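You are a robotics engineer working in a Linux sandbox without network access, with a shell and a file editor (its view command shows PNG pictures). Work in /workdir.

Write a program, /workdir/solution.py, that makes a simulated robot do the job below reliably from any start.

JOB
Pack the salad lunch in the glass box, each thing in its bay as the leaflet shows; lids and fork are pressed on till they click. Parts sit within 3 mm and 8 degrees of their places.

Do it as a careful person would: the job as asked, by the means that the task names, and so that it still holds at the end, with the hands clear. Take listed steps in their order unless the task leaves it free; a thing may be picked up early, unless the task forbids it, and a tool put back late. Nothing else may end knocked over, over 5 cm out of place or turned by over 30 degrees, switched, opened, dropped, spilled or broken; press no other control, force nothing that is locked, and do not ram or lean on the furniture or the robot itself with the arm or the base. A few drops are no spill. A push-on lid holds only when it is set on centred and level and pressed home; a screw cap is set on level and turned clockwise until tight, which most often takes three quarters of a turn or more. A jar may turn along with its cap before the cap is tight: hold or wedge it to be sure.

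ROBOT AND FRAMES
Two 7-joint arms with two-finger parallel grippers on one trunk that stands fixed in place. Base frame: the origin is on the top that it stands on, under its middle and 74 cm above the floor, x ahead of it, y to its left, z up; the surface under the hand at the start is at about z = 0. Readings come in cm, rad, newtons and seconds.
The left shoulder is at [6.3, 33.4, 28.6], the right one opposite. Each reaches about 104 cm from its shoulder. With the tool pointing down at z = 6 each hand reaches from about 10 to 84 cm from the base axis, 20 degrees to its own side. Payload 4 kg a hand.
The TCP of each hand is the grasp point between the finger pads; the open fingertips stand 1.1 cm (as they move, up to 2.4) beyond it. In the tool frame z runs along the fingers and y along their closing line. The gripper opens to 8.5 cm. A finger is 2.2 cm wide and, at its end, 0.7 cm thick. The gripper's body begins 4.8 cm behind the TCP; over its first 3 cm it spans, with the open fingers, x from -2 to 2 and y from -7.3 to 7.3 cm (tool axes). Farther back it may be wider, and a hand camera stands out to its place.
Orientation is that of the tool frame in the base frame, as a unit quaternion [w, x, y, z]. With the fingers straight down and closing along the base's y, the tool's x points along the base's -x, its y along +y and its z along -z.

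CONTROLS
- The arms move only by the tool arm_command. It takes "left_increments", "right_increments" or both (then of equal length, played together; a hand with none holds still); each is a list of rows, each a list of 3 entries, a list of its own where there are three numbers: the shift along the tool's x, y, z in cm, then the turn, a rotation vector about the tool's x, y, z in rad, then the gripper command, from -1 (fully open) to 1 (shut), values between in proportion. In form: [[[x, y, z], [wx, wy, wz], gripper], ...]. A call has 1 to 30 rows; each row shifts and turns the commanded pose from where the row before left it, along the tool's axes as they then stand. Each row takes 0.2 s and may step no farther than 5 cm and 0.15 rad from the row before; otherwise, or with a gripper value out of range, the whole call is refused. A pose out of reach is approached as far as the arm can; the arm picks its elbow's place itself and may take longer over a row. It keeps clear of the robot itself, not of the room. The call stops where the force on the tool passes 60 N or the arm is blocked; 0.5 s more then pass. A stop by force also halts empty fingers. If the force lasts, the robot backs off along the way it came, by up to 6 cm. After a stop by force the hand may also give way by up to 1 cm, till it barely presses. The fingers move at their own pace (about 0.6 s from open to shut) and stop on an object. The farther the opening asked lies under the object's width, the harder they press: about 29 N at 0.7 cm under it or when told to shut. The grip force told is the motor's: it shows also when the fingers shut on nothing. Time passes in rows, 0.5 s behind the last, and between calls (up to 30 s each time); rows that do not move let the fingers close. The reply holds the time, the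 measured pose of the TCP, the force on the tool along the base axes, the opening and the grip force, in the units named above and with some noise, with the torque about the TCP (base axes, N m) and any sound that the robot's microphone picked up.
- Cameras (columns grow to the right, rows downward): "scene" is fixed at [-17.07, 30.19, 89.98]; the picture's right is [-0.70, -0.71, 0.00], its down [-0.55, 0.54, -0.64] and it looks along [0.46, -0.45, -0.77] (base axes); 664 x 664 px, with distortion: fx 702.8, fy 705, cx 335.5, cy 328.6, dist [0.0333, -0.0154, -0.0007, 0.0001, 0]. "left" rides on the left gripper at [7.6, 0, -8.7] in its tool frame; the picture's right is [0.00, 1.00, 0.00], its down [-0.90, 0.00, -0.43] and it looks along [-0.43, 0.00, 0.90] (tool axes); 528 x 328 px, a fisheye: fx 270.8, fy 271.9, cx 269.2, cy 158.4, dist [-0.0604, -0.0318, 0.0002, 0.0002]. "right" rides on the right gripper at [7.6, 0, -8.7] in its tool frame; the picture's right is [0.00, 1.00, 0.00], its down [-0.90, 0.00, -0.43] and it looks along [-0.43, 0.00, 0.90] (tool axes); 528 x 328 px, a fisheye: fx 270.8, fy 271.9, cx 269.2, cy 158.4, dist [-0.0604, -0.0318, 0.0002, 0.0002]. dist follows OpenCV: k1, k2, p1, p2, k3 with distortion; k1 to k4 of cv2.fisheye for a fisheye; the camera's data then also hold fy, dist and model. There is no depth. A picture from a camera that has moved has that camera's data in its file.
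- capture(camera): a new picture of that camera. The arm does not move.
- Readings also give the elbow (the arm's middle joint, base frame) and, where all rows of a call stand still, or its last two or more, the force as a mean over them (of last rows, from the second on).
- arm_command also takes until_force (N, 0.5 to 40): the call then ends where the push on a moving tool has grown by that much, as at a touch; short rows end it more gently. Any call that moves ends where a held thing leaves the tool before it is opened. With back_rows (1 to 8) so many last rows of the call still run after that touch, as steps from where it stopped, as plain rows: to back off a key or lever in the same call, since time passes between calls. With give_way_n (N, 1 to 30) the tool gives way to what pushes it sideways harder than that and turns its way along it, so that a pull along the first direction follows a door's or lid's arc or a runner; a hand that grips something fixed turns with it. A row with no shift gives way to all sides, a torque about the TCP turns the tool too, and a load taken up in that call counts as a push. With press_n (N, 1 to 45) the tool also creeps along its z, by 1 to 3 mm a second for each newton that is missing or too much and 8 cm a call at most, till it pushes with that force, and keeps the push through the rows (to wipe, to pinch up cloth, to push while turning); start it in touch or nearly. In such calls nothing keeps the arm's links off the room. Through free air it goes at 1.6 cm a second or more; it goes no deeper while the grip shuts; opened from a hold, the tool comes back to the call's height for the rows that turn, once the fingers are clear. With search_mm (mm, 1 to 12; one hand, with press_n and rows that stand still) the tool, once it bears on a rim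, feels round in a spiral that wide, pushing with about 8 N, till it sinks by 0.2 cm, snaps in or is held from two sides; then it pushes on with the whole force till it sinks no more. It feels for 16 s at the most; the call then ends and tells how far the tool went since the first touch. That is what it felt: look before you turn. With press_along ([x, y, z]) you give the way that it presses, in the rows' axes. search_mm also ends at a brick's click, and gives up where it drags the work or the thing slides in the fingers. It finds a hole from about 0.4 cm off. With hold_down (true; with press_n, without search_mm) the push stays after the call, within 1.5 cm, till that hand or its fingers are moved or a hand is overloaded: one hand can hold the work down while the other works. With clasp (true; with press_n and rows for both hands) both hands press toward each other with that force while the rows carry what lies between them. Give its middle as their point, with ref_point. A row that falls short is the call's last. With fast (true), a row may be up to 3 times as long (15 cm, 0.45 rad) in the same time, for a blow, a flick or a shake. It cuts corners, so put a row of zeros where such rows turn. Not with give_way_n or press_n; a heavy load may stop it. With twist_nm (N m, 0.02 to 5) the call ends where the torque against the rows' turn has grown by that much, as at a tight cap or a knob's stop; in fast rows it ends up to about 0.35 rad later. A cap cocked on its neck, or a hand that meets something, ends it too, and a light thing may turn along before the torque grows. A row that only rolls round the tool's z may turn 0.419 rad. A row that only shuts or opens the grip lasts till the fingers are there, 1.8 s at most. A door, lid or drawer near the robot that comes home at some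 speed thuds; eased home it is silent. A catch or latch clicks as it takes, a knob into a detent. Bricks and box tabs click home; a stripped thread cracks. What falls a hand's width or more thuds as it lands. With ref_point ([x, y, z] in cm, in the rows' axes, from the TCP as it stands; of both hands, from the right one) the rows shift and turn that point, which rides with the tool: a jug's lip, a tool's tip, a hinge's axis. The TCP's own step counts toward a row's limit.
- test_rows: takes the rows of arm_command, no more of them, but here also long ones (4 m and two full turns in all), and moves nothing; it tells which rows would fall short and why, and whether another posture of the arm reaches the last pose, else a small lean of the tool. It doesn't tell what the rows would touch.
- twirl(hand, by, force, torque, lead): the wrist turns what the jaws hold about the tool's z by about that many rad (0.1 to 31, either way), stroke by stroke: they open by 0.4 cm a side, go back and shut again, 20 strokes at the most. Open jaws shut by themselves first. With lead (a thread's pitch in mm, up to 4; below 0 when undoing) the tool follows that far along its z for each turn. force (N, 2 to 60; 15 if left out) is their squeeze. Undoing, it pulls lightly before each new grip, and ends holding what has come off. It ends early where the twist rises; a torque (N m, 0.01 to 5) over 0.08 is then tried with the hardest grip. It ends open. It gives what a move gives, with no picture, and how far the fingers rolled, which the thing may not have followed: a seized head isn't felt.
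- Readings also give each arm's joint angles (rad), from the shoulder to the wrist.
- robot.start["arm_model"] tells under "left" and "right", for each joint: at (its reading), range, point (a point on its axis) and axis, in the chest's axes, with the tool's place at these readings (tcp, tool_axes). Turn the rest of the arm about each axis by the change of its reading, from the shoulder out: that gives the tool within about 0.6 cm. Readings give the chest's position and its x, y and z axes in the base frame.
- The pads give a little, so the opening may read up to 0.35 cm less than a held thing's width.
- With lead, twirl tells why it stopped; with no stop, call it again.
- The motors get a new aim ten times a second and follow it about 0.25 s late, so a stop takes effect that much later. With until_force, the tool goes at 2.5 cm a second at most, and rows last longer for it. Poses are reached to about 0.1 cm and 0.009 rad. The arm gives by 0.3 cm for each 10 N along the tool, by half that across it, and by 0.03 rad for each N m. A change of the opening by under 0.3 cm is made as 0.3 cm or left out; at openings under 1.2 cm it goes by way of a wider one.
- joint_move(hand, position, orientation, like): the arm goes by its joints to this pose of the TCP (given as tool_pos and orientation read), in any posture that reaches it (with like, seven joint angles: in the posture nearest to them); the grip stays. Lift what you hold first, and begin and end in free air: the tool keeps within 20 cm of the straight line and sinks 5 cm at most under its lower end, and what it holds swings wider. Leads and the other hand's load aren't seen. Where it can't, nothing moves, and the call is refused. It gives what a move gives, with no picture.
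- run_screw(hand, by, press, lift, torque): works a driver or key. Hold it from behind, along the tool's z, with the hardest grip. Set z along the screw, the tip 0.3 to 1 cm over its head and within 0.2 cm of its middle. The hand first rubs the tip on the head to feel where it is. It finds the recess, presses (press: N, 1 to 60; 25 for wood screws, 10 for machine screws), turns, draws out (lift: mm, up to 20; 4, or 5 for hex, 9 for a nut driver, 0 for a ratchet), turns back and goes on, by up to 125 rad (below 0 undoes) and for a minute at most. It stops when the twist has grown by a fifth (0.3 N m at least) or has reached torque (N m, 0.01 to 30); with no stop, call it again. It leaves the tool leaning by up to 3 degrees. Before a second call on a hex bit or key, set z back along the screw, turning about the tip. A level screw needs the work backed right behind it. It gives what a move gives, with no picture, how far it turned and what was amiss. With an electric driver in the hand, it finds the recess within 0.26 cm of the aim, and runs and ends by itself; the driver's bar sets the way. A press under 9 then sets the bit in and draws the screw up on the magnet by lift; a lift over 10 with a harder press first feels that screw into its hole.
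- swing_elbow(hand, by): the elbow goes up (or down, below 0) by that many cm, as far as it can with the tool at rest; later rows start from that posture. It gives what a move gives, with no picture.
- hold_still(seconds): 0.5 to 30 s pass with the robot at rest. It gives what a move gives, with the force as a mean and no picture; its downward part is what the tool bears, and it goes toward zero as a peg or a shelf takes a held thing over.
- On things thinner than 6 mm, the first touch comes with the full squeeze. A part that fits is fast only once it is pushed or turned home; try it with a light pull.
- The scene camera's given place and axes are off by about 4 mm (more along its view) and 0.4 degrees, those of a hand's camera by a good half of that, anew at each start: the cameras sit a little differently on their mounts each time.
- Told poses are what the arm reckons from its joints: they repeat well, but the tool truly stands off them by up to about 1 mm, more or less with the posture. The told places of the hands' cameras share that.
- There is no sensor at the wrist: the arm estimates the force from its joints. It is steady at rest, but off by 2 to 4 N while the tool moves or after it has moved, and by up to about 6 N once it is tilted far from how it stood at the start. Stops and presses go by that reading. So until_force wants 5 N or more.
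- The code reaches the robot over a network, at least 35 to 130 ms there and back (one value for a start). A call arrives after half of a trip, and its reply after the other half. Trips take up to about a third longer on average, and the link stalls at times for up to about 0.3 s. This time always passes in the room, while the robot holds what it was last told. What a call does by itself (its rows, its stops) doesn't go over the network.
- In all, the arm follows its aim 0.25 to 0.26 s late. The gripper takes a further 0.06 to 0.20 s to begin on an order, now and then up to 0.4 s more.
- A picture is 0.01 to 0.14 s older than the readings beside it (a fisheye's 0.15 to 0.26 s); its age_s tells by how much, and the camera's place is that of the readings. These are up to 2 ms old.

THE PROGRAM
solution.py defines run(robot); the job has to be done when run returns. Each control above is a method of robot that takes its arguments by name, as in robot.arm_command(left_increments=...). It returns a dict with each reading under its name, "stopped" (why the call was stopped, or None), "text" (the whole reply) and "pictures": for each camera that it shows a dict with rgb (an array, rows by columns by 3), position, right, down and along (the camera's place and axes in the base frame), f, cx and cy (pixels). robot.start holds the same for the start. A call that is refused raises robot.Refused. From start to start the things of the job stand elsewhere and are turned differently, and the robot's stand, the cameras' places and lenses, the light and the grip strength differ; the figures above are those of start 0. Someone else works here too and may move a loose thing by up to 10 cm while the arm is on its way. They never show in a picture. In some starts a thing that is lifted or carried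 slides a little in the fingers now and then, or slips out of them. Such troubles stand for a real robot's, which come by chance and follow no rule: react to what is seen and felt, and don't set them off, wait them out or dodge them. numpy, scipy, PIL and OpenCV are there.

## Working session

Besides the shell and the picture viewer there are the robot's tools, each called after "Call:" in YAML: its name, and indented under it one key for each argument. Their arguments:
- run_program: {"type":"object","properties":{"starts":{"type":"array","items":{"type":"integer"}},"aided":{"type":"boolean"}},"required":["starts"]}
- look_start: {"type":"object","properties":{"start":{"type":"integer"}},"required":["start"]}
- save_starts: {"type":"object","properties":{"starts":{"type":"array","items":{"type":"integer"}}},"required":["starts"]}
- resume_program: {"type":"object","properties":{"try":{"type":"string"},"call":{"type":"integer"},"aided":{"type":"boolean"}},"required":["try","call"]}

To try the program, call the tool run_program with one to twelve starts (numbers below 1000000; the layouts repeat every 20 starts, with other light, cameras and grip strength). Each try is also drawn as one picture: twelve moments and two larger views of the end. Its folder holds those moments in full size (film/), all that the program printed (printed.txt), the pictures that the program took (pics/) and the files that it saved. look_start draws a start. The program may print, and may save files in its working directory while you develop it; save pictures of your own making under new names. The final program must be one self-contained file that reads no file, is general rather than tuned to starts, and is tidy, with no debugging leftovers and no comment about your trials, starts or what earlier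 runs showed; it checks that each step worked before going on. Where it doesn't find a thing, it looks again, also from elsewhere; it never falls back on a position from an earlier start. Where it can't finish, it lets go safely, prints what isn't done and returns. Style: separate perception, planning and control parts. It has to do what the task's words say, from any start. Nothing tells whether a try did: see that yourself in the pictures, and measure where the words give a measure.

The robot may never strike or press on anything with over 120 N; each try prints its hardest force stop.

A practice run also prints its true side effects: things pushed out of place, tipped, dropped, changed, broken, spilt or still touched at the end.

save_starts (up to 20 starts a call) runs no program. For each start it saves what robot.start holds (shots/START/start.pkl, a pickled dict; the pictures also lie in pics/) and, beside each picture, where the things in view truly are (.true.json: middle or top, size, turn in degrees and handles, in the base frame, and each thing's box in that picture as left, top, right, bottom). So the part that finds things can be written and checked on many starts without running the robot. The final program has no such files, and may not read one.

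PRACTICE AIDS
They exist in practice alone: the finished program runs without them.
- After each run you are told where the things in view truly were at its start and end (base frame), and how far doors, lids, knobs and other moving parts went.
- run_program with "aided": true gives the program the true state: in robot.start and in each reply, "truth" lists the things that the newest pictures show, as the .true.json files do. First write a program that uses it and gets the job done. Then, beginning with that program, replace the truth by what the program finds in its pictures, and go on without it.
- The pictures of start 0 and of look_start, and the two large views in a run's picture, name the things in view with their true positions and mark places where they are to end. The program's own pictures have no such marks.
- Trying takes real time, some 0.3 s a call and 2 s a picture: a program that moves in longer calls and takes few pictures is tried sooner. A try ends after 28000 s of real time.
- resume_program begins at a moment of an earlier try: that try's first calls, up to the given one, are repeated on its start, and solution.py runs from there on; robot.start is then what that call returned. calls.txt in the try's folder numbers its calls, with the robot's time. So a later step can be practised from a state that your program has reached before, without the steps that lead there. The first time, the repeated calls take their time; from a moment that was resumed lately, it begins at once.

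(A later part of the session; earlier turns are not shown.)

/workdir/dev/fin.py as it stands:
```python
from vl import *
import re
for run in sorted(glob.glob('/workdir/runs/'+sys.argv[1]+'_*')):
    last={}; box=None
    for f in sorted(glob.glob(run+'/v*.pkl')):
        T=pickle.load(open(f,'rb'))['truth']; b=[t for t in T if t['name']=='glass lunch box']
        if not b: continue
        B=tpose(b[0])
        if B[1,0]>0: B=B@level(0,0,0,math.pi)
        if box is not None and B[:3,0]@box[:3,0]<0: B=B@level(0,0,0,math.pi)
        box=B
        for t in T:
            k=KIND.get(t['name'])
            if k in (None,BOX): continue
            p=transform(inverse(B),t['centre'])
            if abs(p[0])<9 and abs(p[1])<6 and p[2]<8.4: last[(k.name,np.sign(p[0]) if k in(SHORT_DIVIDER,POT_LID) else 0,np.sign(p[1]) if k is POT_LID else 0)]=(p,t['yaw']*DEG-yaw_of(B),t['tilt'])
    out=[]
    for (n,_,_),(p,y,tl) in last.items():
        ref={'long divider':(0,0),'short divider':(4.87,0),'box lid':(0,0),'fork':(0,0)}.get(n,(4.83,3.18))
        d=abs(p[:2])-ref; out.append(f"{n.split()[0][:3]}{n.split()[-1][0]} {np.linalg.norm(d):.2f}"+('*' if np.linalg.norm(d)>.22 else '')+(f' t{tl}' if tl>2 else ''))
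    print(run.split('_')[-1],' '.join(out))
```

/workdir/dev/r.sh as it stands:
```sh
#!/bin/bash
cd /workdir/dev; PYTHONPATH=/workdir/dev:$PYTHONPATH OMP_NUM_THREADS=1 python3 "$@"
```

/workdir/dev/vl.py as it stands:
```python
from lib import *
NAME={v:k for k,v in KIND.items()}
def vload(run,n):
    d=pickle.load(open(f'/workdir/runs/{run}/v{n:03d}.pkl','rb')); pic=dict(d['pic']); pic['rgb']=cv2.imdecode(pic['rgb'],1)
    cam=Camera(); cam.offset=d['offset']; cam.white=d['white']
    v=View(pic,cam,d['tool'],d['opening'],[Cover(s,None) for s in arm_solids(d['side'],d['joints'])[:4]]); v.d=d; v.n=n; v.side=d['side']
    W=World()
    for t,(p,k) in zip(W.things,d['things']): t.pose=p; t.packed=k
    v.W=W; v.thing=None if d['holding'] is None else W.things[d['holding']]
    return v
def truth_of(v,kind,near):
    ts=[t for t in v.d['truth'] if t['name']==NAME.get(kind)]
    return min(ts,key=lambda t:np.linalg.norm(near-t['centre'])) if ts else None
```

View /tmp/o.png

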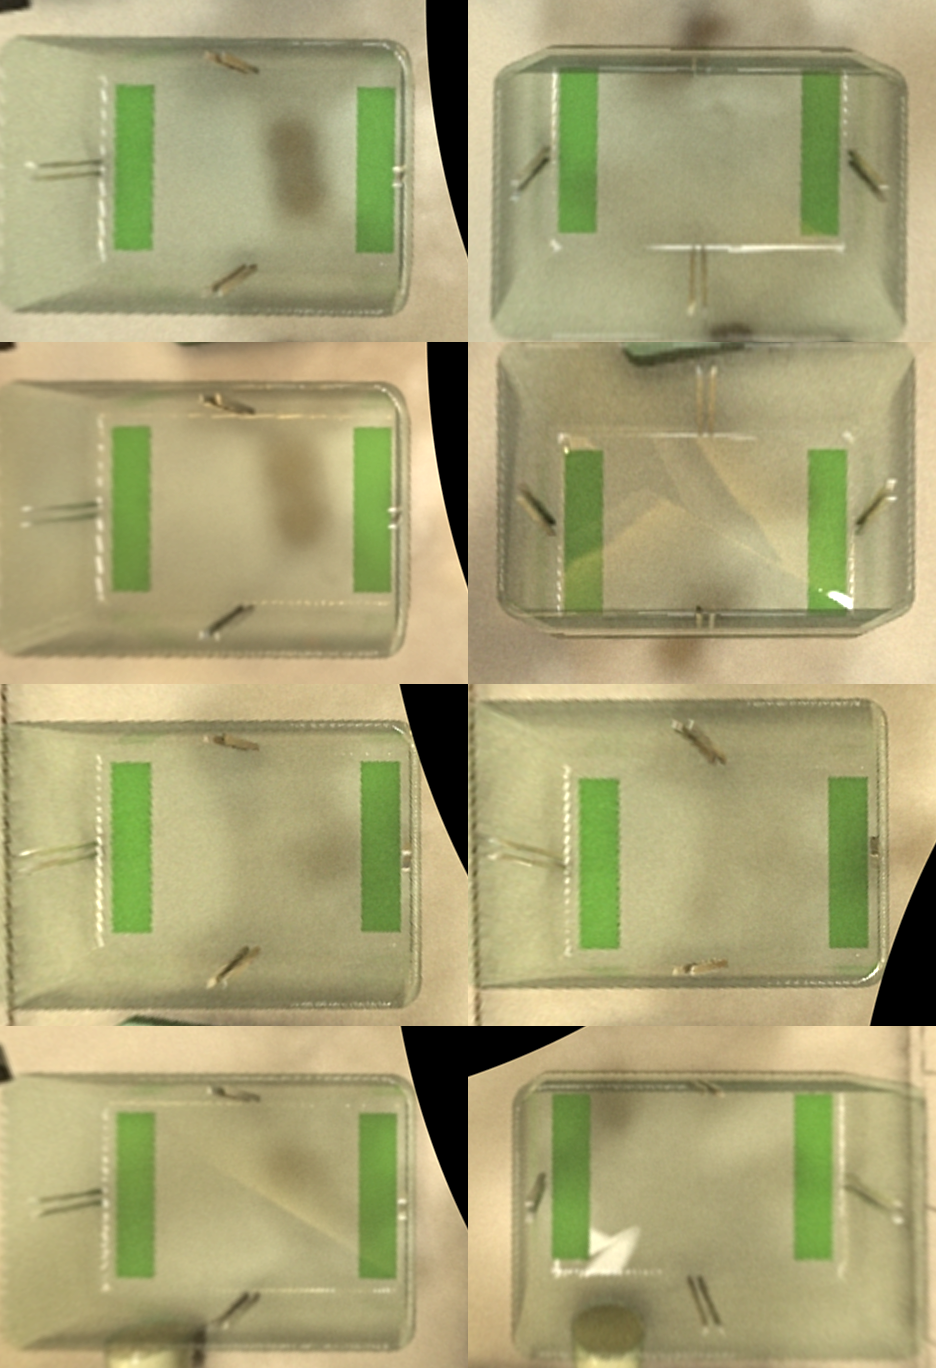

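Call:
run_program:
  starts: [76,77,78,79,80,81,82,83,84,85,86,87]
  aided: true

```text
start 76: the program ran to its end; ended at 1375 s after 656 calls; force stops 0; side effects: none; picture: runs/041_start76/film.png
truly, at the start (base frame, cm): glass lunch box middle [23.9, 3.2, 3.2], turned 9.0 degrees; long divider middle [29.9, 43.0, 3.6], turned -8.0 degrees; short divider middle [29.1, 37.8, 3.6], turned -8.0 degrees; short divider middle [28.3, 32.5, 3.6], turned -8.0 degrees; lettuce chunk middle [28.6, 20.6, 3.1], turned 113.0 degrees; boiled egg half middle [18.5, 20.8, 2.3], turned -122.0 degrees; dressing pot middle [26.5, -9.9, 2.9], turned -134.0 degrees; bacon pot middle [34.8, -14.3, 2.9], turned -9.0 degrees; pot lid middle [8.1, -23.6, 0.6], turned -149.0 degrees; pot lid middle [18.1, -34.6, 1.8], turned -90.0 degrees; lunch box lid middle [32.1, -33.1, 2.6], turned -100.0 degrees; travel fork middle [18.7, 38.9, 1.7], turned -96.0 degrees; lunch leaflet middle [53.2, 12.2, 13.3], turned -92.0 degrees; prep board middle [26.9, -23.0, 0.6], turned -90.0 degrees; prep board middle [26.4, 32.9, 1.1], turned -98.0 degrees
truly, at the end (base frame, cm): glass lunch box middle [23.9, 3.2, 3.2], turned 9.0 degrees; long divider middle [24.0, 3.1, 3.1], turned -81.0 degrees; dressing pot middle [19.7, -0.9, 2.4], turned -60.0 degrees; bacon pot middle [18.8, 5.4, 2.4], turned 152.0 degrees; pot lid middle [19.7, -0.9, 3.9], turned 23.0 degrees; pot lid middle [18.8, 5.4, 3.9], turned -22.0 degrees; lunch box lid middle [23.9, 3.2, 7.1], turned 9.0 degrees; travel fork middle [23.9, 3.2, 8.2], turned -171.0 degrees; prep board middle [26.4, 32.9, 1.1], turned -98.0 degrees
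The lunch is packed.

start 77: the program ran to its end; ended at 1021 s after 495 calls; force stops 0; side effects: none; picture: runs/041_start77/film.png
truly, at the start (base frame, cm): glass lunch box middle [27.7, 9.9, 3.2], turned -86.0 degrees; long divider middle [36.7, 49.2, 3.6], turned -10.0 degrees; short divider middle [35.7, 44.0, 3.6], turned -10.0 degrees; short divider middle [34.8, 38.8, 3.6], turned -10.0 degrees; lettuce chunk middle [44.9, 34.6, 2.8], turned -1.0 degrees; boiled egg half middle [31.3, 27.3, 2.3], turned 38.0 degrees; dressing pot middle [22.6, -5.0, 2.9], turned 115.0 degrees; bacon pot middle [43.2, -8.6, 2.9], turned 131.0 degrees; pot lid middle [19.6, -17.1, 1.8], turned -50.0 degrees; pot lid middle [23.1, -29.6, 1.8], turned -90.0 degrees; lunch box lid middle [40.4, -24.9, 2.5], turned 100.0 degrees; travel fork middle [25.4, 45.4, 1.7], turned -98.0 degrees; prep board middle [31.9, -18.0, 0.6], turned -90.0 degrees; lunch leaflet middle [58.9, 9.7, 13.3], turned -92.0 degrees; prep board middle [32.8, 39.2, 1.1], turned -100.0 degrees
truly, at the end (base frame, cm): glass lunch box middle [27.7, 9.9, 3.2], turned -86.0 degrees; lunch box lid middle [27.7, 9.9, 7.1], turned -86.0 degrees; travel fork middle [27.7, 9.9, 8.2], turned -85.0 degrees; prep board middle [32.8, 39.2, 1.1], turned -100.0 degrees
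The lunch is packed.

start 78: the program ran to its end; ended at 1122 s after 548 calls; force stops 0; side effects: none; picture: runs/041_start78/film.png
truly, at the start (base frame, cm): glass lunch box middle [25.3, 4.9, 3.2], turned -142.0 degrees; long divider middle [33.9, 43.5, 3.6], turned 0.0 degrees; short divider middle [33.9, 38.2, 3.6], turned 0.0 degrees; short divider middle [33.9, 32.9, 3.6], turned 0.0 degrees; lettuce chunk middle [45.1, 28.8, 2.7], turned -154.0 degrees; boiled egg half middle [29.4, 27.9, 2.3], turned -170.0 degrees; dressing pot middle [23.1, -11.0, 2.9], turned -90.0 degrees; bacon pot middle [24.4, -17.6, 2.9], turned 72.0 degrees; pot lid middle [18.4, -27.3, 1.4], turned 74.0 degrees; pot lid middle [23.1, -34.6, 1.8], turned -90.0 degrees; lunch box lid middle [42.0, -28.8, 2.6], turned 42.0 degrees; travel fork middle [22.5, 40.7, 1.7], turned -92.0 degrees; lunch leaflet middle [60.5, 12.2, 13.3], turned -90.0 degrees; prep board middle [31.9, -23.0, 0.6], turned -90.0 degrees; prep board middle [31.9, 33.0, 1.1], turned -90.0 degrees
truly, at the end (base frame, cm): glass lunch box middle [25.3, 4.9, 3.2], turned -142.0 degrees; short divider middle [21.5, 1.8, 3.1], turned 38.0 degrees; dressing pot middle [23.5, -0.7, 2.4], turned 21.0 degrees; bacon pot middle [19.5, 4.3, 2.4], turned 168.0 degrees; pot lid middle [19.5, 4.3, 3.9], turned -159.0 degrees; lunch box lid middle [25.3, 4.9, 7.1], turned 38.0 degrees; travel fork middle [25.3, 4.9, 8.2], turned -142.0 degrees; prep board middle [31.9, 32.9, 1.1], turned -90.0 degrees
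The lunch is packed.

start 79: the program ran to its end; ended at 978 s after 486 calls; force stops 0; side effects: none; picture: runs/041_start79/film.png
truly, at the start (base frame, cm): glass lunch box middle [26.8, 2.2, 3.2], turned 179.0 degrees; long divider middle [33.9, 43.5, 3.6], turned 0.0 degrees; short divider middle [33.9, 38.2, 3.6], turned 0.0 degrees; short divider middle [33.9, 32.9, 3.6], turned 0.0 degrees; lettuce chunk middle [37.8, 20.8, 3.1], turned 125.0 degrees; boiled egg half middle [29.0, 17.1, 1.3], turned 10.0 degrees; dressing pot middle [23.1, -11.0, 2.9], turned -90.0 degrees; bacon pot middle [24.7, -18.2, 2.9], turned -14.0 degrees; pot lid middle [20.7, -26.6, 1.8], turned -90.0 degrees; pot lid middle [23.1, -34.6, 1.8], turned -90.0 degrees; lunch box lid middle [42.8, -30.9, 2.5], turned -54.0 degrees; travel fork middle [23.3, 43.7, 1.7], turned -106.0 degrees; lunch leaflet middle [58.1, 16.8, 13.3], turned -88.0 degrees; prep board middle [31.9, 33.0, 1.1], turned -90.0 degrees; prep board middle [31.9, -23.0, 0.6], turned -90.0 degrees
truly, at the end (base frame, cm): glass lunch box middle [26.8, 2.2, 3.2], turned 179.0 degrees; short divider middle [21.9, 2.3, 3.1], turned 0.0 degrees; lettuce chunk middle [22.0, 5.4, 2.6], turned -1.0 degrees; boiled egg half middle [22.0, -1.1, 1.8], turned 0.0 degrees; lunch box lid middle [26.8, 2.2, 7.1], turned 180.0 degrees; travel fork middle [26.8, 2.2, 8.2], turned -1.0 degrees; prep board middle [31.9, 32.9, 1.1], turned -90.0 degrees
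The lunch is packed.

start 80: the program ran to its end; ended at 1015 s after 515 calls; force stops 0; side effects: none; picture: runs/041_start80/film.png
truly, at the start (base frame, cm): glass lunch box middle [29.4, -9.6, 3.2], turned 170.0 degrees; long divider middle [34.8, 28.0, 3.6], turned 1.0 degrees; short divider middle [34.9, 22.7, 3.6], turned 1.0 degrees; short divider middle [34.9, 17.4, 3.6], turned 1.0 degrees; lettuce chunk middle [37.0, 7.8, 3.1], turned 16.0 degrees; boiled egg half middle [29.4, 4.4, 2.3], turned 101.0 degrees; dressing pot middle [22.6, -25.6, 2.9], turned -91.0 degrees; bacon pot middle [22.5, -33.1, 2.9], turned -91.0 degrees; pot lid middle [19.9, -41.8, 1.8], turned -26.0 degrees; pot lid middle [29.9, -32.5, 1.8], turned 86.0 degrees; lunch box lid middle [38.6, -48.5, 2.6], turned -147.0 degrees; travel fork middle [24.5, 22.2, 1.7], turned -87.0 degrees; lunch leaflet middle [58.3, -11.8, 13.3], turned -89.0 degrees; prep board middle [31.3, -37.7, 0.6], turned -91.0 degrees; prep board middle [32.9, 17.5, 1.1], turned -89.0 degrees
truly, at the end (base frame, cm): glass lunch box middle [29.4, -9.6, 3.2], turned 170.0 degrees; long divider middle [29.4, -9.6, 3.1], turned 80.0 degrees; short divider middle [24.6, -8.7, 3.1], turned 170.0 degrees; lettuce chunk middle [25.2, -5.6, 2.6], turned -11.0 degrees; boiled egg half middle [24.2, -12.0, 1.8], turned -11.0 degrees; lunch box lid middle [29.4, -9.6, 7.1], turned 170.0 degrees; travel fork middle [29.4, -9.6, 8.2], turned -11.0 degrees; prep board middle [31.3, -37.7, 0.6], turned -91.0 degrees
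The lunch is packed.

start 81: the program ran to its end; ended at 1191 s after 560 calls; force stops 0; side effects: none; picture: runs/041_start81/film.png
truly, at the start (base frame, cm): glass lunch box middle [28.2, -1.8, 3.2], turned -170.0 degrees; long divider middle [37.0, 38.9, 3.6], turned -8.0 degrees; short divider middle [36.2, 33.7, 3.6], turned -8.0 degrees; short divider middle [35.5, 28.4, 3.6], turned -8.0 degrees; lettuce chunk middle [44.8, 16.7, 2.8], turned -15.0 degrees; boiled egg half middle [23.1, 18.2, 2.3], turned -51.0 degrees; dressing pot middle [23.1, -16.0, 2.9], turned -90.0 degrees; bacon pot middle [23.1, -23.5, 2.9], turned -90.0 degrees; pot lid middle [13.6, -25.0, 0.6], turned 154.0 degrees; pot lid middle [24.2, -31.2, 1.8], turned 83.0 degrees; lunch box lid middle [40.8, -33.8, 2.6], turned 27.0 degrees; travel fork middle [25.9, 34.7, 1.7], turned -96.0 degrees; lunch leaflet middle [60.5, 2.5, 13.3], turned -89.0 degrees; prep board middle [33.5, 28.8, 1.1], turned -98.0 degrees; prep board middle [31.9, -28.0, 0.6], turned -90.0 degrees
truly, at the end (base frame, cm): glass lunch box middle [28.2, -1.8, 3.2], turned -170.0 degrees; long divider middle [28.2, -1.9, 3.1], turned -80.0 degrees; short divider middle [23.4, -2.7, 3.1], turned -171.0 degrees; boiled egg half middle [32.4, 2.2, 1.8], turned -168.0 degrees; dressing pot middle [24.0, -5.9, 2.4], turned 18.0 degrees; pot lid middle [24.0, -5.9, 3.9], turned 16.0 degrees; pot lid middle [22.9, 0.6, 3.9], turned -121.0 degrees; lunch box lid middle [28.2, -1.8, 7.1], turned -170.0 degrees; travel fork middle [28.2, -1.8, 8.2], turned -170.0 degrees
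The lunch is packed.

start 82: the program ran to its end; ended at 1272 s after 617 calls; force stops 0; side effects: none; picture: runs/041_start82/film.png
truly, at the start (base frame, cm): glass lunch box middle [28.9, 10.5, 3.2], turned -90.0 degrees; long divider middle [33.9, 49.1, 3.6], turned 2.0 degrees; short divider middle [34.1, 43.8, 3.6], turned 2.0 degrees; short divider middle [34.4, 38.5, 3.6], turned 2.0 degrees; lettuce chunk middle [39.4, 27.3, 3.1], turned 83.0 degrees; boiled egg half middle [29.1, 25.9, 2.3], turned -133.0 degrees; dressing pot middle [37.0, -3.7, 2.9], turned 81.0 degrees; bacon pot middle [26.9, -9.2, 2.9], turned -116.0 degrees; pot lid middle [8.4, -16.3, 0.6], turned 154.0 degrees; pot lid middle [28.9, -18.9, 1.8], turned -164.0 degrees; lunch box lid middle [42.9, -26.1, 2.4], turned 92.0 degrees; travel fork middle [23.8, 43.0, 1.7], turned -86.0 degrees; lunch leaflet middle [59.0, 13.9, 13.3], turned -93.0 degrees; prep board middle [32.9, -18.0, 0.6], turned -93.0 degrees; prep board middle [32.4, 38.5, 1.1], turned -88.0 degrees
truly, at the end (base frame, cm): glass lunch box middle [28.9, 10.5, 3.2], turned -90.0 degrees; lunch box lid middle [28.9, 10.5, 7.1], turned -90.0 degrees; travel fork middle [28.9, 10.5, 8.2], turned -90.0 degrees; prep board middle [32.4, 38.6, 1.1], turned -87.0 degrees
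The lunch is packed.

start 83: the program ran to its end; ended at 999 s after 502 calls; force stops 0; side effects: none; picture: runs/041_start83/film.png
truly, at the start (base frame, cm): glass lunch box middle [28.4, 4.7, 3.2], turned -162.0 degrees; long divider middle [30.6, 46.3, 3.6], turned -8.0 degrees; short divider middle [29.9, 41.0, 3.6], turned -8.0 degrees; short divider middle [29.2, 35.8, 3.6], turned -8.0 degrees; lettuce chunk middle [37.0, 26.7, 3.1], turned -44.0 degrees; boiled egg half middle [22.8, 23.4, 2.3], turned -3.0 degrees; dressing pot middle [18.1, -11.0, 2.9], turned -90.0 degrees; bacon pot middle [20.0, -26.6, 2.9], turned -1.0 degrees; pot lid middle [8.1, -23.4, 0.6], turned -155.0 degrees; pot lid middle [18.1, -34.6, 1.8], turned -90.0 degrees; lunch box lid middle [31.7, -23.0, 2.6], turned -90.0 degrees; travel fork middle [19.5, 42.0, 1.7], turned -95.0 degrees; lunch leaflet middle [54.4, 4.9, 13.3], turned -90.0 degrees; prep board middle [26.9, -23.0, 0.6], turned -90.0 degrees; prep board middle [27.3, 36.1, 1.1], turned -98.0 degrees
truly, at the end (base frame, cm): glass lunch box middle [28.4, 4.7, 3.2], turned -162.0 degrees; lunch box lid middle [28.4, 4.7, 7.1], turned 18.0 degrees; travel fork middle [28.4, 4.7, 8.2], turned -162.0 degrees; prep board middle [27.3, 36.1, 1.1], turned -98.0 degrees
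The lunch is packed.

start 84: the program ran to its end; ended at 1202 s after 558 calls; force stops 0; side effects: none; picture: runs/041_start84/film.png
truly, at the start (base frame, cm): glass lunch box middle [23.2, 6.8, 3.2], turned -166.0 degrees; long divider middle [33.5, 44.1, 3.6], turned 9.0 degrees; short divider middle [34.3, 38.9, 3.6], turned 9.0 degrees; short divider middle [35.2, 33.7, 3.6], turned 9.0 degrees; lettuce chunk middle [43.7, 19.0, 2.6], turned -140.0 degrees; boiled egg half middle [38.8, 27.4, 2.3], turned 24.0 degrees; dressing pot middle [37.8, -4.0, 2.1], turned 25.0 degrees; bacon pot middle [25.2, -6.0, 2.3], turned -163.0 degrees; pot lid middle [8.6, -21.4, 0.6], turned -29.0 degrees; pot lid middle [23.1, -34.6, 1.8], turned -90.0 degrees; lunch box lid middle [38.7, -29.6, 2.6], turned 77.0 degrees; travel fork middle [24.1, 36.8, 1.7], turned -78.0 degrees; lunch leaflet middle [59.6, 7.0, 13.3], turned -87.0 degrees; prep board middle [33.2, 33.5, 1.1], turned -81.0 degrees; prep board middle [31.9, -23.0, 0.6], turned -90.0 degrees
truly, at the end (base frame, cm): glass lunch box middle [23.2, 6.8, 3.2], turned -166.0 degrees; short divider middle [18.5, 5.6, 3.1], turned -165.0 degrees; lettuce chunk middle [28.7, 5.0, 2.6], turned -166.0 degrees; dressing pot middle [19.3, 2.6, 2.4], turned 104.0 degrees; pot lid middle [19.3, 2.6, 3.9], turned -115.0 degrees; lunch box lid middle [23.2, 6.8, 7.1], turned -165.0 degrees; travel fork middle [23.2, 6.8, 8.2], turned -166.0 degrees; prep board middle [33.2, 33.5, 1.1], turned -81.0 degrees
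The lunch is packed.

start 85: the program ran to its end; ended at 995 s after 496 calls; force stops 0; side effects: none; picture: runs/041_start85/film.png
truly, at the start (base frame, cm): glass lunch box middle [29.5, 5.1, 3.2], turned -180.0 degrees; long divider middle [31.7, 40.6, 3.6], turned -8.0 degrees; short divider middle [30.9, 35.4, 3.6], turned -8.0 degrees; short divider middle [30.2, 30.1, 3.6], turned -8.0 degrees; lettuce chunk middle [26.7, 24.7, 3.1], turned 179.0 degrees; boiled egg half middle [18.7, 21.4, 2.3], turned 98.0 degrees; dressing pot middle [18.1, -11.0, 2.9], turned -90.0 degrees; bacon pot middle [18.1, -18.5, 2.9], turned -90.0 degrees; pot lid middle [18.1, -26.4, 1.8], turned -90.0 degrees; pot lid middle [18.1, -34.6, 1.8], turned -90.0 degrees; lunch box lid middle [34.5, -31.0, 2.6], turned 12.0 degrees; travel fork middle [20.5, 36.5, 1.7], turned -96.0 degrees; lunch leaflet middle [54.0, 2.8, 13.3], turned -89.0 degrees; prep board middle [28.2, 30.5, 1.1], turned -98.0 degrees; prep board middle [26.9, -23.0, 0.6], turned -90.0 degrees
truly, at the end (base frame, cm): glass lunch box middle [29.5, 5.1, 3.2], turned -180.0 degrees; long divider middle [29.5, 5.1, 3.1], turned -90.0 degrees; boiled egg half middle [34.4, 8.2, 1.8], turned -180.0 degrees; bacon pot middle [24.7, 8.2, 2.4], turned 21.0 degrees; pot lid middle [24.7, 8.2, 3.9], turned 118.0 degrees; lunch box lid middle [29.5, 5.1, 7.1], turned -180.0 degrees; travel fork middle [29.5, 5.1, 8.2], turned -179.0 degrees
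The lunch is packed.

start 86: the program ran to its end; ended at 1132 s after 555 calls; force stops 0; side effects: none; picture: runs/041_start86/film.png
truly, at the start (base frame, cm): glass lunch box middle [27.1, -0.2, 3.2], turned -93.0 degrees; long divider middle [36.8, 39.5, 3.6], turned -5.0 degrees; short divider middle [36.3, 34.2, 3.6], turned -5.0 degrees; short divider middle [35.9, 28.9, 3.6], turned -5.0 degrees; lettuce chunk middle [42.8, 12.8, 2.7], turned -173.0 degrees; boiled egg half middle [38.8, 21.9, 2.3], turned -103.0 degrees; dressing pot middle [23.1, -16.0, 2.9], turned -90.0 degrees; bacon pot middle [23.1, -23.5, 2.9], turned -90.0 degrees; pot lid middle [18.8, -30.7, 1.5], turned -59.0 degrees; pot lid middle [23.1, -39.6, 1.8], turned -90.0 degrees; lunch box lid middle [36.7, -28.0, 2.6], turned -90.0 degrees; travel fork middle [25.9, 34.8, 1.7], turned -93.0 degrees; lunch leaflet middle [58.8, -3.1, 13.3], turned -90.0 degrees; prep board middle [31.9, -28.0, 0.6], turned -90.0 degrees; prep board middle [33.9, 29.2, 1.1], turned -95.0 degrees
truly, at the end (base frame, cm): glass lunch box middle [27.1, -0.2, 3.2], turned -93.0 degrees; short divider middle [27.4, 4.6, 3.1], turned -93.0 degrees; lettuce chunk middle [30.6, 4.5, 2.6], turned -94.0 degrees; bacon pot middle [23.5, -4.9, 2.4], turned -100.0 degrees; lunch box lid middle [27.1, -0.2, 7.1], turned -93.0 degrees; travel fork middle [27.1, -0.2, 8.2], turned -93.0 degrees
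The lunch is packed.

start 87: the program ran to its end; ended at 1294 s after 624 calls; force stops 0; side effects: none; picture: runs/041_start87/film.png
truly, at the start (base frame, cm): glass lunch box middle [29.1, -9.4, 3.2], turned 9.0 degrees; long divider middle [33.9, 28.5, 3.6], turned 0.0 degrees; short divider middle [33.9, 23.2, 3.6], turned 0.0 degrees; short divider middle [33.9, 17.9, 3.6], turned 0.0 degrees; lettuce chunk middle [37.5, 6.2, 3.1], turned -108.0 degrees; boiled egg half middle [26.0, 2.7, 1.8], turned 125.0 degrees; dressing pot middle [41.8, -26.3, 2.9], turned -178.0 degrees; bacon pot middle [25.8, -32.8, 2.9], turned 69.0 degrees; pot lid middle [16.5, -40.1, 0.6], turned -47.0 degrees; pot lid middle [23.1, -49.6, 1.8], turned -90.0 degrees; lunch box lid middle [39.2, -48.1, 2.6], turned 151.0 degrees; travel fork middle [23.1, 32.6, 1.7], turned 74.0 degrees; lunch leaflet middle [58.5, -5.5, 13.3], turned -86.0 degrees; prep board middle [31.9, -38.0, 0.6], turned -90.0 degrees; prep board middle [31.9, 18.0, 1.1], turned -90.0 degrees
truly, at the end (base frame, cm): glass lunch box middle [29.0, -9.4, 3.2], turned 10.0 degrees; dressing pot middle [24.7, -13.3, 2.4], turned -24.0 degrees; pot lid middle [24.7, -13.3, 3.9], turned 9.0 degrees; lunch box lid middle [29.0, -9.4, 7.1], turned -170.0 degrees; travel fork middle [29.0, -9.4, 8.2], turned -170.0 degrees; prep board middle [31.9, -38.0, 0.6], turned -90.0 degrees
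The lunch is packed.
```

```bash
cd /workdir/dev; ./r.sh fin.py 041; cd ../runs; grep -h ">> Trying" 041_*/log.txt | sed 's/^#[0-9]* //' | sort | uniq -c | sort -rn; grep -c thud 041_*/log.txt
```

```text
start76 lond 0.14 shod 0.11 shod 0.12 letl 0.12 egge 0.13 drep 0.22 bacp 0.25* potl 0.22 potl 0.25* boxl 0.00 forf 0.00
start77 lond 0.00 shod 0.08 shod 0.08 letl 0.15 egge 0.22* drep 0.01 bacp 0.07 potl 0.01 potl 0.07 boxl 0.00 forf 0.00
start78 lond 0.10 shod 0.11 shod 0.11 letl 0.08 egge 0.09 drep 0.13 bacp 0.14 potl 0.13 potl 0.14 boxl 0.00 forf 0.00
start79 lond 0.00 shod 0.03 shod 0.07 letl 0.07 egge 0.22* drep 0.02 bacp 0.13 potl 0.02 potl 0.13 boxl 0.00 forf 0.00
start80 lond 0.00 shod 0.05 shod 0.12 letl 0.03 egge 0.15 drep 0.13 bacp 0.11 potl 0.13 potl 0.11 boxl 0.00 forf 0.00
start81 lond 0.10 shod 0.05 shod 0.05 letl 0.21 egge 0.03 drep 0.13 bacp 0.11 potl 0.13 potl 0.11 boxl 0.00 forf 0.00
start82 lond 0.00 shod 0.07 shod 0.03 letl 0.04 egge 0.11 drep 0.18 bacp 0.07 potl 0.18 potl 0.07 boxl 0.00 forf 0.00
start83 lond 0.00 shod 0.03 shod 0.11 letl 0.04 egge 0.02 drep 0.09 bacp 0.07 potl 0.09 potl 0.07 boxl 0.00 forf 0.00
start84 lond 0.00 shod 0.03 shod 0.03 letl 0.13 egge 0.05 drep 0.06 bacp 0.13 potl 0.06 potl 0.13 boxl 0.00 forf 0.00
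start85 lond 0.00 shod 0.07 shod 0.07 letl 0.07 egge 0.11 drep 0.04 bacp 0.09 potl 0.04 potl 0.09 boxl 0.00 forf 0.00
start86 lond 0.00 shod 0.08 shod 0.08 letl 0.08 egge 0.09 drep 0.03 bacp 0.18 potl 0.03 potl 0.18 boxl 0.00 forf 0.00
start87 lond 0.00 shod 0.15 shod 0.11 letl 0.21 egge 0.17 drep 0.12 bacp 0.01 potl 0.12 potl 0.01 boxl 0.00 forf 0.00
      3 >> Trying again, since the arm stopped: stopped (left hand): the held thing left the tool; the commanded pose is now the measured one.
      2 >> Trying again, since the bacon pot is not where it was.
      2 >> Trying again, since the bacon pot has moved.
      1 >> Trying again, since the fork has moved.
      1 >> Trying again, since the fingers met something beside the pot lid.
      1 >> Trying again, since the dressing pot is not where it was.
      1 >> Trying again, since the dressing pot has moved.
      1 >> Trying again, since the arm stopped: stopped in row 1 (right hand): the held thing left the tool; the commanded pose is now the measured one.
      1 >> Trying again, since a move was refused: it found no way there; nothing moved.
041_start76/log.txt:0
041_start77/log.txt:0
041_start78/log.txt:0
041_start79/log.txt:0
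041_start80/log.txt:0
041_start81/log.txt:0
041_start82/log.txt:2
041_start83/log.txt:0
041_start84/log.txt:0
041_start85/log.txt:0
041_start86/log.txt:0
041_start87/log.txt:0
```

```bash
cd /workdir/dev; cat fin.py; grep -E "measure (dressing|bacon|pot lid)|let go|press|snap|Trying|follow glass" ../runs/041_start76/log.txt | tail -42 | cut -c1-150
```

```text
from vl import *
import re
for run in sorted(glob.glob('/workdir/runs/'+sys.argv[1]+'_*')):
    last={}; box=None
    for f in sorted(glob.glob(run+'/v*.pkl')):
        T=pickle.load(open(f,'rb'))['truth']; b=[t for t in T if t['name']=='glass lunch box']
        if not b: continue
        B=tpose(b[0])
        if B[1,0]>0: B=B@level(0,0,0,math.pi)
        if box is not None and B[:3,0]@box[:3,0]<0: B=B@level(0,0,0,math.pi)
        box=B
        for t in T:
            k=KIND.get(t['name'])
            if k in (None,BOX): continue
            p=transform(inverse(B),t['centre'])
            if abs(p[0])<9 and abs(p[1])<6 and p[2]<8.4: last[(k.name,np.sign(p[0]) if k in(SHORT_DIVIDER,POT_LID) else 0,np.sign(p[1]) if k is POT_LID else 0)]=(p,t['yaw']*DEG-yaw_of(B),t['tilt'])
    out=[]
    for (n,_,_),(p,y,tl) in last.items():
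        ref={'long divider':(0,0),'short divider':(4.87,0),'box lid':(0,0),'fork':(0,0)}.get(n,(4.83,3.18))
        d=abs(p[:2])-ref; out.append(f"{n.split()[0][:3]}{n.split()[-1][0]} {np.linalg.norm(d):.2f}"+('*' if np.linalg.norm(d)>.22 else '')+(f' t{tl}' if tl>2 else ''))
    print(run.split('_')[-1],' '.join(out))
#289 >> Trying again, since the bacon pot has moved.
#297 measure bacon pot False [56, 57] (0.02, 194) [ 34.88 -14.33   2.9 ] err [ 9.58 -1.53  0.  ] y0 t0/0
#297 measure bacon pot False [57] (0.09, 51) [ 34.88 -14.33   2.9 ] err [ 9.58 -1.53  0.  ] y0 t0/0
#297 >> Trying again, since the bacon pot is not where it was.
#304 measure bacon pot True [58, 59] (0.81, 194) [ 25.42 -12.83   2.9 ] err [ 0.12 -0.03 -0.  ] y0 t0/0
#318   follow glass box True [61] (0.75, 132) err [ 0.06 -0.05 -0.05] y0 t0/0
#321   let go off [ 0.03  0.03 -0.29] 4.29 32.1
#331 measure bacon pot True [62, 63] (0.81, 192) [18.78  5.43  2.4 ] err [ 0.08 -0.07 -0.  ] y0 t0/0
#339 measure pot lid True [64, 65] (0.81, 92) [  8.24 -23.59   0.55] err [ 0.14  0.01 -0.05] y-0 t0/0
#351 >> Trying again, since a move was refused: it found no way there; nothing moved.
#362 measure pot lid True [66, 67] (0.78, 92) [  8.24 -23.6    0.55] err [ 0.14 -0.   -0.05] y-0 t0/0
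#376   follow glass box True [69] (0.66, 74) err [ 0.17 -0.09 -0.05] y0 t0/0
#379   let go off [-0.02  0.03  0.01] 4.93 32.2
#392 measure pot lid True [70, 71] (0.78, 114) [ 21.96 -13.92   1.75] err [ 0.06 -0.02 -0.05] y-0 t0/0
#406   follow glass box True [73] (0.43, 91) err [ 0.03 -0.07 -0.05] y1 t0/0
#409   let go off [-0.02 -0.05  0.12] 4.96 33.2
#419 measure pot lid True [74, 75] (0.66, 49) [19.69 -0.92  3.85] err [-0.01 -0.02 -0.15] y-0 t0/0
#425   ! arm_command heard: snap
#425   press None [19.73 -1.01  6.74]
#434 measure pot lid True [76, 77] (0.71, 49) [19.69 -0.93  3.85] err [-0.01 -0.03 -0.05] y-0 t0/0
#443 measure pot lid True [78, 79] (0.85, 108) [ 18.14 -34.63   1.75] err [ 0.04 -0.03 -0.05] y-0 t0/0
#457 >> Trying again, since the arm stopped: stopped (left hand): the held thing left the tool; the commanded pose is now the measured one.
#475 measure pot lid True [84, 85] (0.67, 34) [20.02  0.8   5.94] err [ 0.02 -0.1   0.34] y-0 t29/16
#481 measure pot lid True [84, 85, 86, 87] (0.67, 41) [20.04  0.88  5.59] err [ 0.04 -0.02 -0.01] y-0 t12/16
#495   follow glass box True [89] (0.46, 25) err [ 0.07 -0.05 -0.05] y0 t0/0
#498   let go off [ 0.08 -0.05 -0.01] 4.96 32.1
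#522 measure bacon pot True [94, 95] (0.83, 200) [18.71  5.43  2.4 ] err [ 0.01 -0.07 -0.  ] y0 t0/0
#529 measure pot lid True [96, 97] (0.74, 49) [19.69 -0.94  3.85] err [-0.01 -0.04 -0.05] y-0 t0/0
#536 measure pot lid True [98, 99] (0.83, 114) [ 34.11 -12.04   1.75] err [ 0.01 -0.04 -0.05] y-0 t0/0
#550   follow glass box True [101] (0.53, 169) err [ 0.08 -0.07 -0.05] y0 t0/0
#553   let go off [0.04 0.   0.12] 4.93 32.6
#563 measure pot lid True [102, 103] (0.71, 56) [18.77  5.4   3.85] err [ 0.07 -0.   -0.15] y-0 t0/0
#569   ! arm_command heard: snap
#569   press None [18.78  5.32  6.73]
#578 measure pot lid True [104, 105] (0.73, 53) [18.8   5.35  3.85] err [-0.   -0.05 -0.05] y-0 t0/0
#601   follow glass box True [109] (0.0, 0) err [ 0.11 -0.06 -0.05] y0 t0/0
#605   ! arm_command heard: snap
#605   press None [23.69  3.12  9.26]
#605   let go off [-0.07  0.02 -0.05] 2.4 32.5
#645   ! arm_command heard: snap
#645   press None [25.94  3.49 10.56]
#645   let go off [-0.03  0.04  0.09] 1.41 32.8
```

```bash
cd /workdir/dev; cat parts/10_geometry.py parts/12_robotmodel.py
```

```text
"""Pack the salad lunch: dividers, food, pots, pot lids, box lid and fork, as the leaflet shows.

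Lengths are in cm, angles in rad, forces in N. A pose is a 4 x 4 matrix. The frame of a thing has
its origin under its middle, x along its length and z up.
"""
import contextlib
import functools
import itertools
import math
from collections import deque, namedtuple

import cv2
import numpy as np
from scipy.sparse.csgraph import dijkstra
from scipy.spatial.distance import cdist
from scipy.spatial.transform import Rotation

# =============================================================================================
# Geometry
# =============================================================================================

UP = np.array([0.0, 0.0, 1.0])
DEG = math.pi / 180


def unit(v):
    return v / (np.linalg.norm(v, axis=-1, keepdims=True) + 1e-12)


def rotation(vector):
    return cv2.Rodrigues(np.asarray(vector, float))[0]


def rotation_vector(matrix):
    return Rotation.from_matrix(matrix).as_rotvec()


def about_x(angle):
    c, s = math.cos(angle), math.sin(angle)
    return np.array([[1, 0, 0], [0, c, -s], [0, s, c]])


def about_y(angle):
    c, s = math.cos(angle), math.sin(angle)
    return np.array([[c, 0, s], [0, 1, 0], [-s, 0, c]])


def about_z(angle):
    c, s = math.cos(angle), math.sin(angle)
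    return np.array([[c, -s, 0], [s, c, 0], [0, 0, 1]])


def frame(place=(0, 0, 0), axes=None):
    pose = np.eye(4)
    pose[:3, 3] = place
    if axes is not None:
        pose[:3, :3] = axes
    return pose


def level(x, y, z, yaw=0.0):
    return frame((x, y, z), about_z(yaw))


def inverse(pose):
    return frame(-pose[:3, :3].T @ pose[:3, 3], pose[:3, :3].T)


def transform(pose, points):
    return np.asarray(points, float) @ pose[:3, :3].T + pose[:3, 3]


def shifted(pose, shift):
    return frame(pose[:3, 3] + shift, pose[:3, :3])


def nudged(pose, step):
    """The pose moved by a shift and a rotation vector, both in its own axes."""
    return pose @ frame(step[:3], rotation(step[3:]))


def difference(start, end):
    """The step that nudges start to end."""
    relative = inverse(start) @ end
    return np.r_[relative[:3, 3], rotation_vector(relative[:3, :3])]


def yaw_of(pose):
    return math.atan2(pose[1, 0], pose[0, 0])


def tilt_of(pose):
    return math.acos(np.clip(pose[2, 2], -1, 1))


def ramp(value, low, high):
    return np.clip((value - low) / (high - low), 0, 1)


def wrapped(angle, period=2 * math.pi):
    return (angle + period / 2) % period - period / 2


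def tool_axes(yaw, lean=0.0):
    """Fingers down; the camera looks toward yaw, and lean tips the fingers that way too."""
    return about_z(yaw) @ about_y(math.pi - lean)


def rounded_outline(length, width, radius, z, centre=0.0, steps=6):
    """The corners of a rounded rectangle, anticlockwise."""
    points = []
    for quarter, (sx, sy) in enumerate(((1, 1), (-1, 1), (-1, -1), (1, -1))):
        for angle in (quarter + np.linspace(0, 1, steps if radius else 1)) * math.pi / 2:
            points.append((centre + sx * (length / 2 - radius) + radius * math.cos(angle),
                           sy * (width / 2 - radius) + radius * math.sin(angle), z))
    return np.array(points)


def oval_outline(length, width, z, centre=0.0, steps=48):
    """Points round an ellipse, anticlockwise."""
    angles = np.arange(steps) * 2 * math.pi / steps
    return np.c_[centre + length / 2 * np.cos(angles), width / 2 * np.sin(angles), np.full(steps, z)]


class Solid:
    """A block with rounded upright edges, given by its middle and its size."""

    def __init__(self, pose, size, radius=0.0):
        self.pose, self.size, self.radius = pose, np.asarray(size, float), radius

    def placed(self, pose):
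        return Solid(pose @ self.pose, self.size, self.radius)

    def distance(self, points):
        beyond = abs((points - self.pose[:3, 3]) @ self.pose[:3, :3]) - self.size / 2
        x, y, z = beyond[..., 0] + self.radius, beyond[..., 1] + self.radius, beyond[..., 2]
        side = (np.hypot(np.maximum(x, 0), np.maximum(y, 0)) + np.minimum(np.maximum(x, y), 0)
                - self.radius)
        return np.hypot(np.maximum(side, 0), np.maximum(z, 0)) + np.minimum(np.maximum(side, z), 0)

    def hides(self, eye, points, behind=False):
        """Which points it covers as seen from the eye; with behind, also those that it backs."""
        start, ray = (eye - self.pose[:3, 3]) @ self.pose[:3, :3], (points - eye) @ self.pose[:3, :3]
        ray = np.where(abs(ray) < 1e-9, 1e-9, ray)
        middle, half = -start / ray, (self.size / 2 + 0.15) / abs(ray)
        enters, leaves = (middle - half).max(-1), (middle + half).min(-1)
        return (enters < leaves) & (leaves > 0) & (behind | (enters < 0.985))

    def corners(self):
        rings = [rounded_outline(*self.size[:2], self.radius, side * self.size[2] / 2, steps=3)
                 for side in (-1, 1)]
        points = np.vstack(rings + [(ring + np.roll(ring, 1, 0)) / 2 for ring in rings])
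        return transform(self.pose, points)


def block(length, width, bottom, top, radius=0.0, x=0.0, y=0.0):
    return Solid(frame((x, y, (bottom + top) / 2)), (length, width, top - bottom), radius)


def nearby(solids, point, radius):
    return [solid for solid in solids if solid.distance(point) < radius]


def gap(points, radii, solids):
    """The least distance between balls and solids."""
    if not len(solids):
        return math.inf
    return min(float((solid.distance(points) - radii).min()) for solid in solids)


# =============================================================================================
# The robot's shape and reach
# =============================================================================================

SIDES = ("left", "right")
OUTWARD = {"left": 1, "right": -1}
OTHER_SIDE = {"left": "right", "right": "left"}
SHOULDERS = {side: np.array([6.0, 33.0 * sign, 28.6]) for side, sign in OUTWARD.items()}
UPPER_ARM, FOREARM, WRIST_TO_TCP = 42.1, 31.4, 30.95
WRIST_REACH = (24.9, 72.7)
JOINT_LIMITS = np.array([2.9, 2.1, 2.9, 2.53, 2.9, 1.97, 2.9])
SWIVELS = (0.0, 0.35, -0.35, 0.7, -0.7)
FULLY_OPEN = 8.5
ARM_RADIUS = 5.0
SWING_MARGIN = 2.0
CAMERA_MOUNT = frame((7.56, 0, -8.73), about_y(-25.45 * DEG) @ about_z(math.pi / 2))

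TABLE = [block(400, 400, -20, 0)]
# The mast, its foot and its cross bar, and the room behind it, through which no arm gets.
MAST = [block(5, 5, 0, 110, 2.5), block(10, 10, 0, 7, 5), block(20, 8, 6, 11, 2, x=-1), block(30, 2, 35, 110, x=-15)]
COLUMNS = {side: block(9.6, 9.6, 0, 33, 4.8, *SHOULDERS[side][:2]) for side in SIDES}

Posture = namedtuple("Posture", "joints elbow wrist strain")
Stop = namedtuple("Stop", "tool posture")


def joint_signs(side):
    sign = OUTWARD[side]
    return np.array([-sign, 1, sign, 1, sign, 1, sign])


def solve_posture(side, tool, swivel):
    """The joint angles for a tool pose, with the elbow swivelled from straight up, or None."""
    shoulder, wrist = SHOULDERS[side], tool[:3, 3] - WRIST_TO_TCP * tool[:3, 2]
    span = np.linalg.norm(wrist - shoulder)
    if not WRIST_REACH[0] <= span <= WRIST_REACH[1]:
        return None
    line = (wrist - shoulder) / span
    along = (UPPER_ARM ** 2 - FOREARM ** 2 + span ** 2) / (2 * span)
    upward = unit(UP - line[2] * line)
    outward = math.cos(swivel) * upward + math.sin(swivel) * np.cross(line, upward)
    elbow = shoulder + along * line + math.sqrt(UPPER_ARM ** 2 - along ** 2) * outward
    upper = (elbow - shoulder) / UPPER_ARM
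    ahead = math.copysign(1, upper[:2] @ line[:2])
    angles = [math.atan2(ahead * upper[1], ahead * upper[0]), ahead * math.acos(min(upper[2], 1))]
    axes = about_z(angles[0]) @ about_y(angles[1])
    for link in (wrist - elbow, tool[:3, 2]):
        x, y, z = axes.T @ link
        angles += [math.atan2(y, x), math.atan2(math.hypot(x, y), z)]
        axes = axes @ about_z(angles[-2]) @ about_y(angles[-1])
    x, y, _ = -axes.T @ tool[:3, 0]
    joints = np.array(angles + [math.atan2(y, x)]) * joint_signs(side)
    if (abs(joints) > JOINT_LIMITS).any() or joints[5] < 0.25:
        return None
    strain = (abs(swivel) + 2 * max(abs(joints[6]) - 2.5, 0) + 0.2 * max(span - 70.5, 0)
              + 0.2 * max(26.5 - span, 0) + max(0.5 - joints[5], 0))
    return Posture(joints, elbow, wrist, strain)


def posture_at(side, joints):
    """The tool pose and the posture for joint angles."""
    angles = joints * joint_signs(side)
    axes, points = np.eye(3), [SHOULDERS[side]]
    for index, length in enumerate((UPPER_ARM, FOREARM, WRIST_TO_TCP)):
        axes = axes @ about_z(angles[2 * index]) @ about_y(angles[2 * index + 1])
        points.append(points[-1] + length * axes[:, 2])
    tool = frame(points[3], axes @ about_z(angles[6] + math.pi))
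    return tool, Posture(joints, points[1], points[2], 0.0)


def arm_balls(side, posture):
    share = np.linspace(0, 1, 9)[:, None]
    upper = SHOULDERS[side] + share * (posture.elbow - SHOULDERS[side])
    return np.vstack([upper, posture.elbow + share * (posture.wrist - posture.elbow)])


def tip_reach(opening):
    """How far the fingertips stand beyond the TCP."""
    return math.sqrt(5.75 ** 2 - (opening / 2 - 0.57) ** 2) - 3.3


@functools.lru_cache(maxsize=256)
def finger_points(opening):
    """Points on the surface of both fingers, in the tool frame."""
    sections = [(0.0, 1.1, 0.7), (0.5, 1.1, 0.95), (1.0, 1.1, 1.25), (1.7, 1.1, 1.3),
                (2.4, 1.1, 1.3), (3.1, 1.1, 1.3), (3.8, 1.3, 1.4), (4.4, 1.9, 2.6), (5.1, 2.0, 3.05)]
    tip = tip_reach(opening)
    return np.array([(x * half, side * (opening / 2 + y * thick), tip - back)
                     for back, half, thick in sections for side in (-1, 1)
                     for x in (-1, -0.5, 0, 0.5, 1) for y in np.linspace(0, 1, 3 if thick < 2 else 6)])


def gripper_parts(opening):
    """Convex parts of the gripper that its own camera sees, as points in the tool frame."""
    fingers, tip = finger_points(opening), tip_reach(opening)
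    parts = [np.array([(x, y, z) for x in (-2, 2) for y in (-3.5, 3.5) for z in (-6.1, -7)])]
    for side in (-1, 1):
        finger = fingers[fingers[:, 1] * side > 0]
        pad, knuckle = finger[finger[:, 2] > tip - 4], finger[finger[:, 2] < tip - 3.5]
        links = [(x, side * y, -6.2) for x in (-2, 2) for y in (1.0, 7.0)]
        parts += [pad, np.vstack([knuckle, links])]
    return parts


def hand_balls():
    """Balls (x, y, z, radius) that cover the hand behind its fingers, in the tool frame."""
    balls = [(0, y, -5.8, 1.9) for y in (-5.2, -3, 3, 5.2)] + [(0, y, -8, 2.2) for y in (-4.5, 4.5)]
    balls += [(0, 0, z, 3.9) for z in (-10, -13)] + [(0, 0, z, 4.6) for z in range(-17, -32, -4)]
    balls += [(8.4, 0, -10.4, 3.2), (5, 0, -12.5, 2.2)] + [(5.5, y, -16, 2.6) for y in (-3, 0, 3)]
    return np.array(balls, float)


HAND_BALLS = hand_balls()
```

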